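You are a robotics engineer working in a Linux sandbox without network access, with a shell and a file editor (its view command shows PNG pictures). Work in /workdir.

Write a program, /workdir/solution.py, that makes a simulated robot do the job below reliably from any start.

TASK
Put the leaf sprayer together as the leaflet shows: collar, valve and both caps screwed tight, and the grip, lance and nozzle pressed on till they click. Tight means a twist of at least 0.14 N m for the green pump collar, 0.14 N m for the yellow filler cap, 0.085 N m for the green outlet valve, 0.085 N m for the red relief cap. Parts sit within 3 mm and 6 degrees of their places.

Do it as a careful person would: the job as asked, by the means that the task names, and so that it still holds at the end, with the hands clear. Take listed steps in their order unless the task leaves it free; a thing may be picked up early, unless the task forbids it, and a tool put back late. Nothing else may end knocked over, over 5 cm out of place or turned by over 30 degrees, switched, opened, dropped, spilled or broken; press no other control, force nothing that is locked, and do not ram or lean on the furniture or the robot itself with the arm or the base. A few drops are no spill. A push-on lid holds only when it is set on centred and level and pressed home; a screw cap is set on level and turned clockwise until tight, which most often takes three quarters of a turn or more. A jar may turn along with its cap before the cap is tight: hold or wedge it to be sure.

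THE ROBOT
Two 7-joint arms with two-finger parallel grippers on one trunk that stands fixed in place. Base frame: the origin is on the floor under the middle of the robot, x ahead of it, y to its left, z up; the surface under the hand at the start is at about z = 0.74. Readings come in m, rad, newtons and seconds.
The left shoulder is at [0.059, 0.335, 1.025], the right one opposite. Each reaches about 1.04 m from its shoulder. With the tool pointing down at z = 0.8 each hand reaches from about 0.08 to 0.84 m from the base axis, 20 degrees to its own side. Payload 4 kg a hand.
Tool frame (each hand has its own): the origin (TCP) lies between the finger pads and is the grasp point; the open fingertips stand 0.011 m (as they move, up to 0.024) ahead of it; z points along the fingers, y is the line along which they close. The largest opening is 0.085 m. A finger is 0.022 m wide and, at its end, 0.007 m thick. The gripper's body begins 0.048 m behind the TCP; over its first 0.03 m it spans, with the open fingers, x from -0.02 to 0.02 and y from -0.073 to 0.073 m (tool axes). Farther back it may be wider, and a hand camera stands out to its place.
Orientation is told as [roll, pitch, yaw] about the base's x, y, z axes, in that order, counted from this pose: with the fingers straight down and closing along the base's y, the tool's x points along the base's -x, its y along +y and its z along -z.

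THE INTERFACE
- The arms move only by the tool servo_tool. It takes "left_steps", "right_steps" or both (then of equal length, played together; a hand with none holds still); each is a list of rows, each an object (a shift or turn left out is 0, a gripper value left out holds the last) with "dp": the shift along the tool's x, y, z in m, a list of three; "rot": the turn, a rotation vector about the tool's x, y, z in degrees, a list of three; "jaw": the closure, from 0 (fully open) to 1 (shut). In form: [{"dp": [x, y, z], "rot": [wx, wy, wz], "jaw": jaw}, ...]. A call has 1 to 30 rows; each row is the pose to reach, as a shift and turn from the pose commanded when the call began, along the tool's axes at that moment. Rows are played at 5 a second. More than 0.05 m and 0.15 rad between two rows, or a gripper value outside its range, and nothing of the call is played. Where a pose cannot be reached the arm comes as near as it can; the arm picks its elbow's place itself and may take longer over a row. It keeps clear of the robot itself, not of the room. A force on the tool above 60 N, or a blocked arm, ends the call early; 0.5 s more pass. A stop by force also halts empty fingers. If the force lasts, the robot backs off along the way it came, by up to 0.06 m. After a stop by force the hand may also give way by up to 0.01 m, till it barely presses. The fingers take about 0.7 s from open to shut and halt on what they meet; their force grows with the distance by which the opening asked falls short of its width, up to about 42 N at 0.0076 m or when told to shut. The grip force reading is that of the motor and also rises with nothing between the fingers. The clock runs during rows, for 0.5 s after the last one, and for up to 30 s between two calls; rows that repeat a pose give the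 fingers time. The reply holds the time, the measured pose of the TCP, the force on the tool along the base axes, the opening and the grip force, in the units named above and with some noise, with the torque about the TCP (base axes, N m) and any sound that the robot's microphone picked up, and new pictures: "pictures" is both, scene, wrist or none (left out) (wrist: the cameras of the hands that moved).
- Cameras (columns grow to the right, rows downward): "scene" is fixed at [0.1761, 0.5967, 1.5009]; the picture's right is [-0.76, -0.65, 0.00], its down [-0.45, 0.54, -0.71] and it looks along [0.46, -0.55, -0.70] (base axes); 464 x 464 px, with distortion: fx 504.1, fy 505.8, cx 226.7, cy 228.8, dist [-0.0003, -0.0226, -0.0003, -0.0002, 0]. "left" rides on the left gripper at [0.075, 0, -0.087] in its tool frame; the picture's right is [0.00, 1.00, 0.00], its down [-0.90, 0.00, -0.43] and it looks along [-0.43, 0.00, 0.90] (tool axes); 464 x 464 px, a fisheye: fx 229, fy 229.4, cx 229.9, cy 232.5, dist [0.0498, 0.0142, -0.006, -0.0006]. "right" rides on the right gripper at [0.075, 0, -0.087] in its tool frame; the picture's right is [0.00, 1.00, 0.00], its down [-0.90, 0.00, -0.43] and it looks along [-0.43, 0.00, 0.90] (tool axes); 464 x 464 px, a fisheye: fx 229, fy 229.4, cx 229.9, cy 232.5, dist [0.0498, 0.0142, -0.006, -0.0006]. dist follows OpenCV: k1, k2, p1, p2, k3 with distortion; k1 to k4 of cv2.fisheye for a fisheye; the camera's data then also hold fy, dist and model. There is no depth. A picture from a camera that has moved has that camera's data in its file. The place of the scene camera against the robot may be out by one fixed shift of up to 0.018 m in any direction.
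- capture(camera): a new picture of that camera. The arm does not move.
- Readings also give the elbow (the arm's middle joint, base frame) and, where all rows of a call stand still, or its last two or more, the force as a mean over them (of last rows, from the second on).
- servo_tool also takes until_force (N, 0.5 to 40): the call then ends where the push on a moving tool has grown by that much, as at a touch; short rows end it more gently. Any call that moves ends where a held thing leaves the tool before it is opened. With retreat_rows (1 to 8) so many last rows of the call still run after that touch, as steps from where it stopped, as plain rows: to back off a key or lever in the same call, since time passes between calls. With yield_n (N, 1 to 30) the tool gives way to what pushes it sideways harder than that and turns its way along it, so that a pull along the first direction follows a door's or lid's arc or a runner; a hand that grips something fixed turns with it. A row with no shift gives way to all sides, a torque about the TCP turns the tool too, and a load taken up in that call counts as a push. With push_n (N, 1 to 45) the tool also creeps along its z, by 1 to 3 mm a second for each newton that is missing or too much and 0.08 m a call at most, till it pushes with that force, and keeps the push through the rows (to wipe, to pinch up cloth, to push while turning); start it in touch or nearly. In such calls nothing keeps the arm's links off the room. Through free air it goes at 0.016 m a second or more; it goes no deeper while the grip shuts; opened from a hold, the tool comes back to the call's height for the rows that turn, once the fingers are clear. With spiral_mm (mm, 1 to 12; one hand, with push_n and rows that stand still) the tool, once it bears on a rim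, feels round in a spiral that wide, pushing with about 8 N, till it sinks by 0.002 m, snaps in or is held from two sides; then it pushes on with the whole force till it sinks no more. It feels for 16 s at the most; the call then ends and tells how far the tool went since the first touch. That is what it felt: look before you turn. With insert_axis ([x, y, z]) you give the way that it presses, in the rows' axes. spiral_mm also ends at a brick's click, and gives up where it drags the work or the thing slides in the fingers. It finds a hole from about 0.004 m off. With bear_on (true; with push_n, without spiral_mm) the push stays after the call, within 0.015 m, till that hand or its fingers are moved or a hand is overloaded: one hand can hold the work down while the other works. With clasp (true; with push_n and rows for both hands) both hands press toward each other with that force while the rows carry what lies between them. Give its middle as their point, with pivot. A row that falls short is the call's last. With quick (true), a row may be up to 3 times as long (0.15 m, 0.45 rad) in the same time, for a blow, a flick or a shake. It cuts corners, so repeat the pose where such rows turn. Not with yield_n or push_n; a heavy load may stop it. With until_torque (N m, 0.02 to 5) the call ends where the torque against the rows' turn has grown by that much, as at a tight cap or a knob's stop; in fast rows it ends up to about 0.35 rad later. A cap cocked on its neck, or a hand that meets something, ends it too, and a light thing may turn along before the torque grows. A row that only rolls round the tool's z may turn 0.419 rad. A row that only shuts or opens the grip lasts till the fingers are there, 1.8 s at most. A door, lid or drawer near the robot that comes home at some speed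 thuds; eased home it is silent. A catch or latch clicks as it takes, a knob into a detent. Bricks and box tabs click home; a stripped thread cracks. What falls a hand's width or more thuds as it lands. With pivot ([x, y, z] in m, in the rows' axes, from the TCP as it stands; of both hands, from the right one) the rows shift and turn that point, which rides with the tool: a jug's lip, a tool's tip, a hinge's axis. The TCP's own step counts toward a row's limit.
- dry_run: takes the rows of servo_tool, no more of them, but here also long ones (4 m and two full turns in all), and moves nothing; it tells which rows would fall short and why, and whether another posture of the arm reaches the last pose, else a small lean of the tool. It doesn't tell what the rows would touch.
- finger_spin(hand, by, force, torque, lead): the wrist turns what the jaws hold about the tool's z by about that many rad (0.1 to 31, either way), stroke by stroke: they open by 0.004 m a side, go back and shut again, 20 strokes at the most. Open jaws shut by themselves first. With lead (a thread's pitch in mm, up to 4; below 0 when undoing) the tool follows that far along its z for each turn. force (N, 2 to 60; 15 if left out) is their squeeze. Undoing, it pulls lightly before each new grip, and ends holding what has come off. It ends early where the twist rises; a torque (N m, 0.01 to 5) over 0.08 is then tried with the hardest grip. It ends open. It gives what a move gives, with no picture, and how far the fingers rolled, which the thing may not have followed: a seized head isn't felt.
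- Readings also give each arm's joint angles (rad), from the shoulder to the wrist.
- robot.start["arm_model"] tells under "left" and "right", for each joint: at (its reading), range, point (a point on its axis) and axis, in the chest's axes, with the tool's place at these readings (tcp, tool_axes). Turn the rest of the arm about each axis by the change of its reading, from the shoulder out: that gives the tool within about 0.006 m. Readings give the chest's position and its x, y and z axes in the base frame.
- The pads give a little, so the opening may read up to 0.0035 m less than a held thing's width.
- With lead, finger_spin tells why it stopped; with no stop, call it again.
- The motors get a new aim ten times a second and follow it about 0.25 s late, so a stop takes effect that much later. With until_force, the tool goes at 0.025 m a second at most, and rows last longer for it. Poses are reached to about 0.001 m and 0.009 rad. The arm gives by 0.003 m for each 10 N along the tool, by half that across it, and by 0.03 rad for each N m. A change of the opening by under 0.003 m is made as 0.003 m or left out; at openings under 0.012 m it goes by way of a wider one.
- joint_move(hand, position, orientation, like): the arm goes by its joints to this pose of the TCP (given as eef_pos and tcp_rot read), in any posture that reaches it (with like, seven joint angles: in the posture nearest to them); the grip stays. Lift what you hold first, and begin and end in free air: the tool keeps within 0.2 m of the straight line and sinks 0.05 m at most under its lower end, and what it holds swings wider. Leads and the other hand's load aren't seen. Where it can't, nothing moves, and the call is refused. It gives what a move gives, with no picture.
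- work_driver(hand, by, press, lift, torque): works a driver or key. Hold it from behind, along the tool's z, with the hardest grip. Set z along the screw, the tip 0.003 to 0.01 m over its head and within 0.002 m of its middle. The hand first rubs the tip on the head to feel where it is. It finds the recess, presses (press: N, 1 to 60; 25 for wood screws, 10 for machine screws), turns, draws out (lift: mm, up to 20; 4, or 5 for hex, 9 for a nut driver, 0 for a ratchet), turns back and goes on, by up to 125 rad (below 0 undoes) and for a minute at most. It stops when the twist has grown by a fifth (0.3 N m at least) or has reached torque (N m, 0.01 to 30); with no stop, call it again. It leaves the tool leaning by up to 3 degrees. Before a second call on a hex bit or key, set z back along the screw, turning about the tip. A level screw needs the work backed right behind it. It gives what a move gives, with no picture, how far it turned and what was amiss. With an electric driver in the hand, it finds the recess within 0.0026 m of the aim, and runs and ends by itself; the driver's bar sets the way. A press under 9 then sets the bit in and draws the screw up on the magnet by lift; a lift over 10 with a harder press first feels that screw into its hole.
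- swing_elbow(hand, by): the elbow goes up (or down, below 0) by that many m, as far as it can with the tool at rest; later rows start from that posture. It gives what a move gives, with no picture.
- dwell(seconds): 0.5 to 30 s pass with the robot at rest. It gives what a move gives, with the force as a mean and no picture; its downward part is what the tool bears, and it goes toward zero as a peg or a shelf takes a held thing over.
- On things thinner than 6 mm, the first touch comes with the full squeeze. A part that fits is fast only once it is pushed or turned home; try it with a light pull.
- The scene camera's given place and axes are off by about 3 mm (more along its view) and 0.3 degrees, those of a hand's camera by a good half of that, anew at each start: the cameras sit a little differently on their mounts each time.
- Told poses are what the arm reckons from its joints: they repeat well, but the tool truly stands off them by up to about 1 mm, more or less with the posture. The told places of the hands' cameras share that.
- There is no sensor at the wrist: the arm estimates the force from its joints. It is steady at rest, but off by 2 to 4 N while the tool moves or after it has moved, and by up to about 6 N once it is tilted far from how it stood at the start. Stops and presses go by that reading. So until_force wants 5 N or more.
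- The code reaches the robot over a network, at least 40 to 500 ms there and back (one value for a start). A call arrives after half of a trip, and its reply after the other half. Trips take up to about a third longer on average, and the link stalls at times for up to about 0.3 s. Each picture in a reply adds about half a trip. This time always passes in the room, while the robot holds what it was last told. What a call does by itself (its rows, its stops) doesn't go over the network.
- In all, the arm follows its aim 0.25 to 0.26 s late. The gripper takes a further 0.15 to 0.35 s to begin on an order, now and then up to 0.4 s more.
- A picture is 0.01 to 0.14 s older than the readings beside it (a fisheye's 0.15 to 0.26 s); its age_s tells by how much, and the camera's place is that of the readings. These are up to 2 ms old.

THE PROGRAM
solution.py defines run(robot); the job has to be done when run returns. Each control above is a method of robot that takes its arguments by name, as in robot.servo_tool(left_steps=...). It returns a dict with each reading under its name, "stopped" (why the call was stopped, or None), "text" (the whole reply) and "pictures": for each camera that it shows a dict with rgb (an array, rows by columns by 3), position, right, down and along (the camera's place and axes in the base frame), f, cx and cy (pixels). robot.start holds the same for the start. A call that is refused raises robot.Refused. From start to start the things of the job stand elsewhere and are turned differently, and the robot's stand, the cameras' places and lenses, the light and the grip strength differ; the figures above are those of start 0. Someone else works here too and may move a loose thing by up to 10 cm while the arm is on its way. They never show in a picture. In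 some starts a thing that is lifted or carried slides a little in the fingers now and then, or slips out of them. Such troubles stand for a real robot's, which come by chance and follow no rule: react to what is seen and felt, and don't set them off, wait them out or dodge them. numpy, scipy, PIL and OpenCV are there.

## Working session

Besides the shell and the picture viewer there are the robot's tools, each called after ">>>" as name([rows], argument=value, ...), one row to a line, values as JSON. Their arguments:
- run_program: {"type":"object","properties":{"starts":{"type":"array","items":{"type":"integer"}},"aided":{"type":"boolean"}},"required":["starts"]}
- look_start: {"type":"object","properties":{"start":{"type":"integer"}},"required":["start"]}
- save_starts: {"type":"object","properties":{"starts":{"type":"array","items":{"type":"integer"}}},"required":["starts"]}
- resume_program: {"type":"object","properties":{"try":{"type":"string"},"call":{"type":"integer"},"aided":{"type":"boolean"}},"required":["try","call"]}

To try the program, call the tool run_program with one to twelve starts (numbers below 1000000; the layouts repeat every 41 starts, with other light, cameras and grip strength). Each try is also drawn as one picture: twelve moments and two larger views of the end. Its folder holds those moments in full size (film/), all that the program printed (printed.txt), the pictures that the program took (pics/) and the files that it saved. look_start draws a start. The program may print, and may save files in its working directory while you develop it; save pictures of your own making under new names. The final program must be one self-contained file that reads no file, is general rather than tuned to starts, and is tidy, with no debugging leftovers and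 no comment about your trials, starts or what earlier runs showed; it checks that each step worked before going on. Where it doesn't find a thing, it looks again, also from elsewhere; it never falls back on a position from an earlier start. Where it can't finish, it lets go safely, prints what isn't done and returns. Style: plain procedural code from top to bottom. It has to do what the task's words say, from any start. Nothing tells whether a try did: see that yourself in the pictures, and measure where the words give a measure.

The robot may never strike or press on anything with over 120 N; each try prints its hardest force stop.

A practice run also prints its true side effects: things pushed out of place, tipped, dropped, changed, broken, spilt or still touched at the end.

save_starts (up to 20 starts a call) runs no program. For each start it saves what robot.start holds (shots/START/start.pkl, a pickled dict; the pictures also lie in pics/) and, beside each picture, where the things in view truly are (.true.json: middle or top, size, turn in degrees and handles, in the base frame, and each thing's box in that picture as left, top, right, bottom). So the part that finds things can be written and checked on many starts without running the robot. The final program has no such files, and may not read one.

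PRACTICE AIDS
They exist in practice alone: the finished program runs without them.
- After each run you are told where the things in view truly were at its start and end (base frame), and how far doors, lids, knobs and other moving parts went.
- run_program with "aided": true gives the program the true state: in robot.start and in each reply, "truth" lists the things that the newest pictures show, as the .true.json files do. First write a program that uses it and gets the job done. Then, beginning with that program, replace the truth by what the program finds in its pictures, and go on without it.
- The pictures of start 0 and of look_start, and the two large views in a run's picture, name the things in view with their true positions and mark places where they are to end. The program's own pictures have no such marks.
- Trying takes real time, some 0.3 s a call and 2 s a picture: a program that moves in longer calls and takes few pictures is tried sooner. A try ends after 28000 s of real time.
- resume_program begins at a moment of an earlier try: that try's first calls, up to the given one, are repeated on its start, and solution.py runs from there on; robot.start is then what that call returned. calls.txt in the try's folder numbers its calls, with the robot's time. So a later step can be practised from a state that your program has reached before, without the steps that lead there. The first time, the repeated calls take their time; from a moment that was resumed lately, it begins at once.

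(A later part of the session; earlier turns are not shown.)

>>> resume_program(try="011_start6", call=50, aided=true)

```text
start 6: the program ran to its end; ended at 203 s after 29 calls; force stops 0; side effects: none; picture: runs/012_start6/film.png
truly, at the start (base frame, m): pump seal middle [0.468, 0.112, 0.753], turned -15.0 degrees; pump barrel middle [0.67, 0.13, 0.797], turned -90.0 degrees; valve ball middle [0.534, 0.159, 0.758], turned 82.0 degrees; pump plunger middle [0.67, 0.21, 0.803], turned -90.0 degrees; filler strainer middle [0.711, -0.316, 0.775], turned -117.0 degrees; dip tube middle [0.71, -0.4, 0.802], turned -90.0 degrees; nozzle filter middle [0.437, -0.275, 0.749], turned -152.0 degrees; relief poppet middle [0.461, 0.308, 0.763], turned 98.0 degrees; green pump collar middle [0.615, 0.305, 0.765], turned -21.0 degrees; black pump grip middle [0.584, 0.22, 0.763], turned 31.0 degrees; yellow filler cap middle [0.631, -0.496, 0.754], turned 108.0 degrees; green outlet valve middle [0.428, -0.404, 0.753], turned -43.0 degrees; brass lance middle [0.68, 0.29, 0.793], turned -90.0 degrees; orange nozzle middle [0.627, -0.401, 0.759], turned 78.0 degrees; red relief cap middle [0.488, -0.406, 0.763], turned -62.0 degrees; sprayer tank middle [0.61, -0.075, 0.81], turned -90.0 degrees
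truly, at the end (base frame, m): pump plunger middle [0.612, 0.006, 0.861], turned -47.0 degrees; filler strainer middle [0.711, -0.316, 0.775], turned -117.0 degrees; dip tube middle [0.71, -0.4, 0.802], turned -90.0 degrees; nozzle filter middle [0.437, -0.275, 0.749], turned -152.0 degrees; relief poppet middle [0.461, 0.308, 0.763], turned 98.0 degrees; green pump collar middle [0.612, 0.007, 0.876], turned 125.0 degrees; black pump grip middle [0.536, 0.152, 0.763], turned 32.0 degrees; yellow filler cap middle [0.631, -0.496, 0.754], turned 108.0 degrees; green outlet valve middle [0.428, -0.404, 0.753], turned -43.0 degrees; brass lance middle [0.68, 0.29, 0.793], turned -90.0 degrees; orange nozzle middle [0.627, -0.401, 0.759], turned 78.0 degrees; red relief cap middle [0.488, -0.406, 0.763], turned -62.0 degrees; sprayer tank middle [0.612, -0.077, 0.81], turned -90.0 degrees; sprayer board middle [0.61, -0.05, 0.759], turned -90.0 degrees; sprayer leaflet middle [0.872, 0.21, 0.873], turned -90.0 degrees; muslin middle [0.547, -0.643, 0.757], its own corners [[0.653, -0.579, 0.741], [0.612, -0.685, 0.741], [0.574, -0.785, 0.761], [0.4, -0.572, 0.741]], 38% lying open
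0, 0)
   TRUE sprayer tank ([1.0, -27.5, 61.4], -90.0, 0)
left t 171.1 [  1.1  57.7 169.1] [-0.012, -0.01, 0.204] F [-1.9, 0.9, -0.6] T [-0.07, -0.1, 0.01] w 0.0136 j7 2.206 {'fingers rolled': 12.008, 'strokes': 5}
   TRUE green pump collar ([1.0, 56.5, 127.4], 125.0, 0)
   TRUE sprayer tank ([1.0, -26.5, 61.4], -90.0, 0)
p_force: 0.4
left_joint angles: [0.34, 0.937, -0.51, 0.88, 0.412, 1.389, 2.206]
left_elbow: [0.3801, 0.223, 1.276]
right_eef_pos: [0.4197, -0.4001, 1.0495]
right_tcp_rot: [-0.002, 0.005, -1.573]
right_wrist_force: [-0.1, -1.6, 0.9]
right_mean force: [-0.28, -1.68, 0.84]
right_ft_torque: [0.19, -0.12, -0.03]
right_grip_width: 0.0853
right_grasp_force: 0.1
right_joint angles: [-0.223, 0.154, -0.026, 1.681, 0.0, 1.311, 1.766]
right_elbow: [0.121, -0.349, 1.4409]
chest position: [0.0002, -0.0, 1.0249]
chest axes: [[1.0, 0.0, 0.0], [0.0, 1.0, 0.0], [0.0, 0.0, 1.0]]
fingers rolled: 12.008
strokes: 5
grip (0.0, 22.2)
   TRUE pump plunger ([2.0, 56.5, 112.4], -47.0, 1)
   TRUE sprayer tank None
   TRUE green pump collar ([1.0, 56.5, 127.4], 125.0, 0)
   TRUE black pump grip ([-74.0, 201.5, 14.4], 32.0, 0)
   TRUE pump plunger ([2.0, 56.5, 112.4], -47.0, 1)
left t 188.2 err [-0.1 -0.3  1. ] 0.02 F [-1.3, -0.3, 2.5] T [-0.09, -0.21, 0.05] w 0.0  {}
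   z 0.1906
   TRUE black pump grip ([-74.0, 201.5, 14.4], 32.0, 0)
   TRUE pump plunger ([2.0, 56.5, 112.4], -47.0, 1)
left t 191.0 [  1.1  56.6 190.2] [0.002, 0.003, 3.142] F [-3.3, 0.7, 9.6] T [-0.04, -0.19, 0.07] w 0.0 j7 -0.494 {}
   TRUE black pump grip ([-74.0, 201.5, 14.4], 32.0, 0)
   TRUE pump plunger ([2.0, 56.5, 111.4], -47.0, 1)
left t 193.9 [  1.4  56.5 189.9] [0.004, 0.005, 3.142] F [-4.4, 1.6, 14.9] T [-0.04, -0.13, 0.08] w 0.0 j7 -0.494 {}
   TRUE black pump grip ([-74.0, 201.5, 14.4], 32.0, 0)
   TRUE pump plunger ([2.0, 56.5, 111.4], -47.0, 1)
left t 196.7 [  1.6  56.4 189.7] [0.007, 0.011, 3.142] F [-4.9, 2.9, 20.7] T [-0.14, -0.11, 0.16] w 0.0 j7 -0.494 {}
   TRUE black pump grip ([-74.0, 201.5, 14.4], 32.0, 0)
   TRUE pump plunger ([2.0, 55.5, 111.4], -47.0, 1)
left t 199.5 [  1.9  56.2 189.4] [0.009, 0.013, 3.142] F [-6.0, 3.7, 24.6] T [-0.14, -0.08, 0.15] w 0.0 j7 -0.494 {}
   TRUE black pump grip ([-74.0, 201.5, 14.4], 32.0, 0)
   TRUE pump plunger ([2.0, 55.5, 111.4], -47.0, 1)
left t 203.1 err [  0.1   0.8 -19.7] 1.05 F [0.0, 1.1, -2.0] T [-0.27, 0.02, 0.03] w 0.0596  {}
   TRUE black pump grip ([-74.0, 201.5, 14.4], 32.0, 0)
   TRUE pump plunger ([2.0, 55.5, 112.4], -47.0, 1)
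```

```bash
cd /workdir/runs/$(ls /workdir/runs | tail -1); pwd; cut -c1-500 printed.txt | head -24; tail -3 calls.txt
```

```text
/workdir/runs/012_start6
left t 98.8 err [-0.8 -0.5 -0.5] 0.36 F [-0.7, 3.5, -1.9] T [-0.74, -0.08, 0.01] w 0.054  {}
   TRUE green pump collar ([3.0, 56.5, 148.4], -22.0, 1)
   TRUE pump plunger ([2.0, 56.5, 112.4], -80.0, 2)
left t 100.3 err [-0.2 -0.1 31.6] 0.36 F [0.9, 0.9, -2.2] T [-0.24, 0.11, 0.06] w 0.054 stopped in row 4 (left hand): the force on the tool changed by as much as w {}
   z 0.1653
   TRUE green pump collar ([4.0, 56.5, 146.4], -22.0, 5)
   TRUE pump plunger ([4.0, 56.5, 112.4], -78.0, 3)
left t 123.5 [  1.3  56.7 169. ] [0.002, 0.009, 2.782] F [1.1, -0.6, -1.3] T [-0.16, 0.33, -0.07] w 0.008 j7 -0.141 {'fingers rolled': 3.491, 'strokes': 2}
   TRUE green pump collar ([1.0, 55.5, 127.4], 138.0, 0)
   TRUE sprayer tank ([1.0, -27.5, 61.4], -90.0, 0)
left t 171.1 [  1.1  57.7 169.1] [-0.012, -0.01, 0.204] F [-1.9, 0.9, -0.6] T [-0.07, -0.1, 0.01] w 0.0136 j7 2.206 {'fingers rolled': 12.008, 'strokes': 5}
   TRUE green pump collar ([1.0, 56.5, 127.4], 125.0, 0)
   TRUE sprayer tank ([1.0, -26.5, 61.4], -90.0, 0)
p_force: 0.4
left_joint angles: [0.34, 0.937, -0.51, 0.88, 0.412, 1.389, 2.206]
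left_elbow: [0.3801, 0.223, 1.276]
right_eef_pos: [0.4197, -0.4001, 1.0495]
right_tcp_rot: [-0.002, 0.005, -1.573]
right_wrist_force: [-0.1, -1.6, 0.9]
right_mean force: [-0.28, -1.68, 0.84]
right_ft_torque: [0.19, -0.12, -0.03]
right_grip_width: 0.0853
right_grasp_force: 0.1
right_joint angles: [-0.223, 0.154, -0.026, 1.681, 0.0, 1.311, 1.766]
77 202.2 s servo_tool
78 203.1 s servo_tool
79 203.2 s capture
```

```bash
cd /workdir; ls; ls dev runs; cat dev/lib1.py; cat dev/exp.py; cat solution.py | tail -60
```

```text
dev
pics
runs
shots
solution.py
start0
dev:
a.png
b.png
cam.py
exp.py
leaf.png
lib0.py
lib1.py
m0.png
m1.png
m2.png
mont.py
ports.py
prof.py
truth.py
up.py

runs:
004_start1
005_start1
006_start2
007_start40
008_start28
009_start6
010_start6
011_start6
012_start6
import numpy as np, json, cv2, time
from scipy.spatial.transform import Rotation as Rot
R0=np.diag([-1.,1.,-1.])
CAM=np.array([0.075,0,-0.087])
def rpy(r,p,y): return Rot.from_euler('xyz',[r,p,y],degrees=True).as_matrix()@R0
def rot(ax,a): return Rot.from_euler(ax,a,degrees=True).as_matrix()
S={}
def note(r): S['r']=r; return r
def meas(h,r=None):
    r=r or S['r']
    return np.array(r[h+'_eef_pos']),Rot.from_euler('xyz',r[h+'_tcp_rot']).as_matrix()@R0
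def init(robot):
    S['robot']=robot
    if 'left_eef_pos' in robot.start: note(robot.start)
    else: note(robot.dwell(seconds=0.5))
    for h in('left','right'): S[h]=meas(h)
def tip(w): return 0.011+np.sqrt(0.0575**2-(0.037-(0.085-w)/2)**2)-0.044
def jaw(w): return float(np.clip(1-w/0.0852,0,1))
def go(h,*poses,w=None,step=0.04,astep=8,hold=0,quiet=True,**kw):
    path=[]; p0,Q0=S[h]
    for p,R in poses:
        p=np.array(p,float); v=Rot.from_matrix(Q0.T@R).as_rotvec()
        n=max(1,int(np.ceil(max(np.linalg.norm(p-p0)/step,np.degrees(np.linalg.norm(v))/astep)-1e-6)))
        path+=[(p0+(p-p0)*k/n,Q0@Rot.from_rotvec(v*k/n).as_matrix()) for k in range(1,n+1)]
        p0,Q0=p,R
    path+=[path[-1]]*hold
    while path:
        part,path=path[:30],path[30:]; p0,Q0=S[h]
        rows=[{'dp':(Q0.T@(p-p0)).tolist(),'rot':Rot.from_matrix(Q0.T@R).as_rotvec(degrees=True).tolist()} for p,R in part]
        if w is not None:
            for r in rows: r['jaw']=jaw(w)
        r=note(S['robot'].servo_tool(**{h+'_steps':rows},**kw)); S[h]=part[-1]
        q,Q=meas(h); e=q-S[h][0]; a=np.degrees(Rot.from_matrix(Q.T@S[h][1]).magnitude())
        bad=r['stopped'] or np.linalg.norm(e)>0.002 or a>1.5
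        if bad or not quiet: print(h,'t',r['time'],'err',(e*1000).round(1),round(a,2),'F',r[h+'_wrist_force'],'T',r[h+'_ft_torque'],'w',r[h+'_grip_width'],(r["stopped"] or "")[:75],extra(r))
        if r['stopped'] or np.linalg.norm(e)>0.004 or a>3: S[h]=(q,Q); break
    return r
def extra(r):
    r={k:v for k,v in r.items() if not k.startswith("stopped in")}
    return {k:v for k,v in r.items() if not(k.startswith('left_') or k.startswith('right_') or k.startswith('chest') or k in('text','time','stopped','pictures','truth','arm_model') or 'joints allow' in k)}
def grip(h,w):
    r=note(S['robot'].servo_tool(**{h+'_steps':[{'jaw':jaw(w)}]})); return r[h+'_grip_width'],r[h+'_grasp_force']
def snap(h,tag=''):
    r=S['robot'].capture(camera=h); p=r['pictures'][h]
    S['n']=S.get('n',0)+1
    import pickle
    pickle.dump(dict(pic=p,tag=tag,cam=h,r={k:v for k,v in S['r'].items() if k!='pictures'},truth=r.get('truth')),open(f"s{S['n']:03d}_{tag}.pkl",'wb'))
    return p,{t['name']:t for t in r.get('truth',[])}
K=np.array([0.61,-0.0495,0.7486])
PORT=dict(pump=K+[0,.058,0],fill=K+[0,-.06,0],rel=K+[-.036,0,0],out=K+[.036,0,0])
def tell(h,*names):
    p,T=snap(h,'t')
    for n in names:
        t=T.get(n); print('   TRUE',n,t and (np.round((np.array(t['centre'])-K)*1000,1).tolist(),t['yaw'],t['tilt']))
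    return T
def pick(h,c,top,w,dep,yaw,wg=0,safe=0.95):
    R=rpy(0,0,yaw); p=np.array([c[0],c[1],top-dep+tip(w)])
    q,Q=S[h]
    go(h,([q[0],q[1],max(safe,q[2])],Q),([p[0],p[1],safe],R),(p+[0,0,.03],R),w=min(.085,w+.016)); go(h,(p,R),step=0.015)
    print('grip',grip(h,wg)); return p,R
def above(h,port,z,R,safe):
    q,Q=S[h]; go(h,([q[0],q[1],safe],Q),([port[0],port[1],safe],R),([port[0],port[1],z],R))
def down(h,dz,f=6,**kw):
    q,Q=S[h]; r=go(h,(q-[0,0,dz],Q),step=0.004,until_force=f,quiet=False,**kw); print('   z',round(meas(h)[0][2]-K[2],4)); return r
def up(h,dz,**kw):
    q,Q=S[h]; return go(h,(q+[0,0,dz],Q),**kw)
def show(h,r):
    note(r); S[h]=meas(h); print(h,'t',r['time'],((S[h][0]-K)*1000).round(1),r[h+'_tcp_rot'],'F',r[h+'_wrist_force'],'T',r[h+'_ft_torque'],'w',r[h+'_grip_width'],'j7',r[h+'_joint angles'][6],extra(r))
def push(h,n=10,sp=4,rows=10,**kw):
    if sp: kw['spiral_mm']=sp
    r=S['robot'].servo_tool(**{h+'_steps':[{'dp':[0,0,0]}]*rows},push_n=n,**kw); show(h,r); return r
    while path:
        part,path=path[:30],path[30:]; p0,Q0=S[h]
        rows=[{'dp':(Q0.T@(p-p0)).tolist(),'rot':Rot.from_matrix(Q0.T@R).as_rotvec(degrees=True).tolist()} for p,R in part]
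        if w is not None:
            for r in rows: r['jaw']=jaw(w)
        r=note(S['robot'].servo_tool(**{h+'_steps':rows},**kw)); S[h]=part[-1]
        q,Q=meas(h); e=q-S[h][0]; a=np.degrees(Rot.from_matrix(Q.T@S[h][1]).magnitude())
        bad=r['stopped'] or np.linalg.norm(e)>0.002 or a>1.5
        if bad or not quiet: print(h,'t',r['time'],'err',(e*1000).round(1),round(a,2),'F',r[h+'_wrist_force'],'T',r[h+'_ft_torque'],'w',r[h+'_grip_width'],(r["stopped"] or "")[:75],extra(r))
        if r['stopped'] or np.linalg.norm(e)>0.004 or a>3: S[h]=(q,Q); break
    return r
def extra(r):
    r={k:v for k,v in r.items() if not k.startswith("stopped in")}
    return {k:v for k,v in r.items() if not(k.startswith('left_') or k.startswith('right_') or k.startswith('chest') or k in('text','time','stopped','pictures','truth','arm_model') or 'joints allow' in k)}
def grip(h,w):
    r=note(S['robot'].servo_tool(**{h+'_steps':[{'jaw':jaw(w)}]})); return r[h+'_grip_width'],r[h+'_grasp_force']
def snap(h,tag=''):
    r=S['robot'].capture(camera=h); p=r['pictures'][h]
    S['n']=S.get('n',0)+1
    import pickle
    pickle.dump(dict(pic=p,tag=tag,cam=h,r={k:v for k,v in S['r'].items() if k!='pictures'},truth=r.get('truth')),open(f"s{S['n']:03d}_{tag}.pkl",'wb'))
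    return p,{t['name']:t for t in r.get('truth',[])}
K=np.array([0.61,-0.0495,0.7486])
PORT=dict(pump=K+[0,.058,0],fill=K+[0,-.06,0],rel=K+[-.036,0,0],out=K+[.036,0,0])
def tell(h,*names):
    p,T=snap(h,'t')
    for n in names:
        t=T.get(n); print('   TRUE',n,t and (np.round((np.array(t['centre'])-K)*1000,1).tolist(),t['yaw'],t['tilt']))
    return T
def pick(h,c,top,w,dep,yaw,wg=0,safe=0.95):
    R=rpy(0,0,yaw); p=np.array([c[0],c[1],top-dep+tip(w)])
    q,Q=S[h]
    go(h,([q[0],q[1],max(safe,q[2])],Q),([p[0],p[1],safe],R),(p+[0,0,.03],R),w=min(.085,w+.016)); go(h,(p,R),step=0.015)
    print('grip',grip(h,wg)); return p,R
def above(h,port,z,R,safe):
    q,Q=S[h]; go(h,([q[0],q[1],safe],Q),([port[0],port[1],safe],R),([port[0],port[1],z],R))
def down(h,dz,f=6,**kw):
    q,Q=S[h]; r=go(h,(q-[0,0,dz],Q),step=0.004,until_force=f,quiet=False,**kw); print('   z',round(meas(h)[0][2]-K[2],4)); return r
def up(h,dz,**kw):
    q,Q=S[h]; return go(h,(q+[0,0,dz],Q),**kw)
def show(h,r):
    note(r); S[h]=meas(h); print(h,'t',r['time'],((S[h][0]-K)*1000).round(1),r[h+'_tcp_rot'],'F',r[h+'_wrist_force'],'T',r[h+'_ft_torque'],'w',r[h+'_grip_width'],'j7',r[h+'_joint angles'][6],extra(r))
def push(h,n=10,sp=4,rows=10,**kw):
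    if sp: kw['spiral_mm']=sp
    r=S['robot'].servo_tool(**{h+'_steps':[{'dp':[0,0,0]}]*rows},push_n=n,**kw); show(h,r); return r
def run(robot):
    init(robot)
    h='left'; P=PORT['pump']+[.001,-.001,0]
    q,Q=S[h]; go(h,([P[0],P[1],q[2]],rpy(0,0,179)),step=.003,quiet=False);  tell(h,'green pump collar','pump plunger')
    down(h,.035); tell(h,'green pump collar','pump plunger')
    for i in range(2):
        r=robot.finger_spin(hand=h,by=12,force=15,torque=0.2,lead=3); show(h,r); tell(h,'green pump collar','sprayer tank')
    print(r['text'][-600:])
    grip(h,.075); up(h,.06)
    p,R=pick(h,[0.584, 0.22, 0.763],0.7776,.04,.014,180)
    o=p[2]-0.7486; T=tell(h,'pump plunger','sprayer tank','green pump collar'); 
    above(h,P,K[2]+.172+o,R,.98); tell(h,'black pump grip','pump plunger'); down(h,.02); tell(h,'black pump grip','pump plunger')
    for f in (10,15,20,25):
        push(h,f,0); tell(h,'black pump grip','pump plunger')
    grip(h,.06); up(h,.04);  tell(h,'black pump grip','pump plunger')
```

```bash
cd /workdir; cat dev/cam.py dev/truth.py dev/mont.py dev/ports.py dev/prof.py; cat runs/011_start6/calls.txt | tail -30
```

```text
import numpy as np, json, cv2, pickle
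def load(base):
    p=json.load(open(base+'.json')); p['rgb']=cv2.imread(base+'.png')[:,:,::-1].copy()
    for k in('position','right','down','along','dist'): p[k]=np.array(p[k],float)
    return p
def start(s): return pickle.load(open(f'/workdir/shots/{s}/start.pkl','rb'))
def axes(p): return np.array([p['right'],p['down'],p['along']],float)
def project(p,X):
    c=(np.asarray(X,float)-p['position'])@axes(p).T
    k=p['dist']
    if p['model']=='fisheye':
        r=np.hypot(c[...,0],c[...,1])+1e-12; th=np.arctan2(r,c[...,2]); t2=th*th
        d=th*(1+t2*(k[0]+t2*(k[1]+t2*(k[2]+t2*k[3]))))/r
        x,y=c[...,0]*d,c[...,1]*d
    else:
        a,b=c[...,0]/c[...,2],c[...,1]/c[...,2]; r2=a*a+b*b; g=1+r2*(k[0]+r2*(k[1]+r2*k[4]))
        x=a*g+2*k[2]*a*b+k[3]*(r2+2*a*a); y=b*g+k[2]*(r2+2*b*b)+2*k[3]*a*b
    return np.stack([p['f']*x+p['cx'],p['fy']*y+p['cy']],-1)
def rays(p,uv):
    uv=np.asarray(uv,float); x=(uv[...,0]-p['cx'])/p['f']; y=(uv[...,1]-p['cy'])/p['fy']; k=p['dist']
    if p['model']=='fisheye':
        d=np.hypot(x,y)+1e-12; th=d.copy()
        for _ in range(12):
            t2=th*th; th=d/(1+t2*(k[0]+t2*(k[1]+t2*(k[2]+t2*k[3]))))
        c=np.stack([x/d*np.sin(th),y/d*np.sin(th),np.cos(th)],-1)
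    else:
        a,b=x,y
        for _ in range(8):
            r2=a*a+b*b; g=1+r2*(k[0]+r2*(k[1]+r2*k[4]))
            a,b=(x-2*k[2]*a*b-k[3]*(r2+2*a*a))/g,(y-k[2]*(r2+2*b*b)-2*k[3]*a*b)/g
        c=np.stack([a,b,np.ones_like(a)],-1); c/=np.linalg.norm(c,axis=-1,keepdims=True)
    return c@axes(p)
def tri(os,ds):
    A=np.zeros((3,3));b=np.zeros(3)
    for o,d in zip(os,ds):
        M=np.eye(3)-np.outer(d,d);A+=M;b+=M@o
    return np.linalg.solve(A,b)
def onz(p,uv,z):
    d=rays(p,uv); return p['position']+d*((z-p['position'][2])/d[...,2])[...,None]
import json
def truth(s):
    d={}
    for c in ['scene','left','right']:
        for t in json.load(open(f'/workdir/shots/{s}/pics/000_{c}.true.json'))['things']: d[t['name']]=t
    return d
import cv2,numpy as np
def mont(ims,n,path):
    ims=list(ims)
    h=max(i.shape[0] for i in ims);w=max(i.shape[1] for i in ims)
    ims=[cv2.copyMakeBorder(i,0,h-i.shape[0],0,w-i.shape[1],0) for i in ims]
    while len(ims)%n: ims.append(np.zeros_like(ims[0]))
    cv2.imwrite(path,np.vstack([np.hstack(ims[i:i+n]) for i in range(0,len(ims),n)]))
import sys; sys.path.insert(0,'/workdir/dev')
from prof import *
from scipy.optimize import least_squares
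from scipy.ndimage import map_coordinates, gaussian_filter
from scipy.spatial.transform import Rotation as Rot
np.set_printoptions(suppress=True,precision=2,linewidth=160)
def fix(p,e):
    A=axes(p); q=dict(p); q['position']=p['position']+e[:3]@A; B=Rot.from_rotvec(e[3:6]).as_matrix().T@A
    q['right'],q['down'],q['along']=B
    if len(e)>6: q['f']=p['f']*(1+e[6]); q['fy']=p['fy']*(1+e[6])
    return q
def samp(g,uv): return map_coordinates(g,[uv[...,1],uv[...,0]],order=1)
def fit(P,k,nf=6):
    G=[gaussian_filter(p['rgb'].mean(2),0.6) for p in P]
    a=np.linspace(0,2*np.pi,48,endpoint=False);U=np.stack([np.cos(a),np.sin(a),0*a],1)
    X=np.array([[0,0.06,0.869,0.0148],[0,-0.062,0.859,0.021],[-0.037,0,0.857,0.0063],[0.037,0,0.857,0.0063]]); e=np.zeros(nf)
    for it in range(6):
        obs=[]; W=.003 if it<2 else .0012
        for p,g in zip(P,G):
            p=fix(p,e); o=[]
            for x in X:
                t=np.linspace(-W,W,31)
                pr=samp(g,project(p,k+x[:3]+U[:,None]*(x[3]+t)[None,:,None]))
                gr=np.gradient(pr,axis=1); w=np.clip(gr-0.6*gr.max(1,keepdims=True),0,None)+1e-9
                o.append(project(p,k+x[:3]+U*(x[3]+(w*t).sum(1)/w.sum(1))[:,None]))
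            obs.append(o)
        def res(v):
            X=v[:16].reshape(4,4)
            return np.concatenate([np.linalg.norm(onz(fix(p,v[16:]),o,x[2])[:,:2]-k[:2]-x[:2],axis=1)-x[3] for p,oo in zip(P,obs) for o,x in zip(oo,X)]+[v[16:19]*0.3,v[19:22]*0.3])*1000
        f=least_squares(res,np.r_[X.ravel(),e],loss='soft_l1',f_scale=0.2,x_scale=1e-3); X=f.x[:16].reshape(4,4); e=f.x[16:]
    print(X*1000,e*1000,np.std(f.fun))
    for r in f.fun[:-6].reshape(len(P),4,48): print([np.linalg.lstsq(np.c_[U[:,:2],np.ones(48)],q,rcond=None)[0].round(1).tolist() for q in r])
if __name__=='__main__':
    P=[pickle.load(open(f,'rb'))['pic'] for f in sorted(glob.glob('s0*_port.pkl')+glob.glob('s0*tank_*.pkl'))]
    fit(P,np.array([0.66,-0.1,0])); fit(P,np.array([0.66,-0.1,0]),7)
    P=[load(f'../005_start1/pics/{n:03d}_right') for n in(6,9,16,22,25)]
    fit(P,np.array([0.61,-0.05,0]))
import sys,pickle,glob; sys.path.insert(0,'/workdir/dev')
from mont import *
from cam import *
from lib1 import meas
def side(f,z0,z1,hw,res=0.0001,gam=0.7):
    d=pickle.load(open(f,'rb')); p=d['pic']; h='left' if d['cam']=='right' else 'right'
    t,R=meas(h,d['r'])
    Z,Y=np.meshgrid(np.arange(z0,z1,res),np.arange(-hw,hw,res),indexing='ij')
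    P=t+Z[...,None]*R[:,2]+Y[...,None]*R[:,1]
    uv=project(p,P).astype(np.float32)
    im=cv2.remap(p['rgb'],uv[...,0],uv[...,1],cv2.INTER_CUBIC)[:,:,::-1]
    im=(255*(im/255.)**gam).astype(np.uint8).copy()
    for z in range(int(np.ceil(z0*1000)),int(z1*1000)):
        v=int(round((z/1000-z0)/res)); cv2.line(im,(0,v),(14 if z%5==0 else 6,v),(255,255,0),1)
        if z%10==0: cv2.putText(im,str(z),(15,v+4),0,0.45,(255,0,255),1)
    for y in range(int(np.ceil(-hw*1000)),int(hw*1000)):
        u=int(round((y/1000+hw)/res)); cv2.line(im,(u,0),(u,14 if y%5==0 else 6),(255,255,0),1)
    return im
def axview(f,base,z0,z1,hw,res=0.000125,gam=0.6,axis=(0,0,1)):
    d=pickle.load(open(f,'rb')) if isinstance(f,str) else {'pic':f}; p=d['pic']; a=np.array(axis,float)
    s=np.cross(np.array(base)-p['position'],a); s/=np.linalg.norm(s)
    Z,Y=np.meshgrid(np.arange(z1,z0,-res),np.arange(-hw,hw,res),indexing='ij')
    uv=project(p,np.array(base)+Z[...,None]*a+Y[...,None]*s).astype(np.float32)
    im=cv2.remap(p['rgb'],uv[...,0],uv[...,1],cv2.INTER_CUBIC)[:,:,::-1]
    im=(255*(im/255.)**gam).astype(np.uint8).copy()
    for z in range(int(np.ceil(z0*1000)),int(z1*1000)):
        v=int(round((z1-z/1000)/res)); cv2.line(im,(0,v),(14 if z%5==0 else 6,v),(255,255,0),1)
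        if z%10==0: cv2.putText(im,str(z),(15,v+4),0,0.45,(255,0,255),1)
    for y in range(int(np.ceil(-hw*1000)),int(hw*1000)):
        u=int(round((y/1000+hw)/res)); cv2.line(im,(u,0),(u,14 if y%5==0 else 6),(255,255,0),1)
    return im
22 35.0 s servo_tool
23 35.2 s capture
24 37.9 s servo_tool
25 38.9 s servo_tool
26 40.1 s servo_tool
27 43.1 s servo_tool
28 44.4 s servo_tool
29 45.2 s servo_tool
30 47.6 s servo_tool
31 48.6 s servo_tool
32 50.1 s servo_tool
33 50.9 s servo_tool
34 52.3 s servo_tool
35 54.5 s servo_tool
36 56.0 s servo_tool
37 56.2 s capture
38 78.1 s servo_tool
39 78.2 s capture
40 79.5 s servo_tool
41 80.7 s servo_tool
42 81.9 s servo_tool
43 82.7 s servo_tool
44 82.8 s capture
45 88.3 s servo_tool
46 89.4 s servo_tool
47 91.1 s servo_tool
48 94.5 s servo_tool
49 94.6 s capture
50 97.3 s servo_tool
51 97.5 s capture
```

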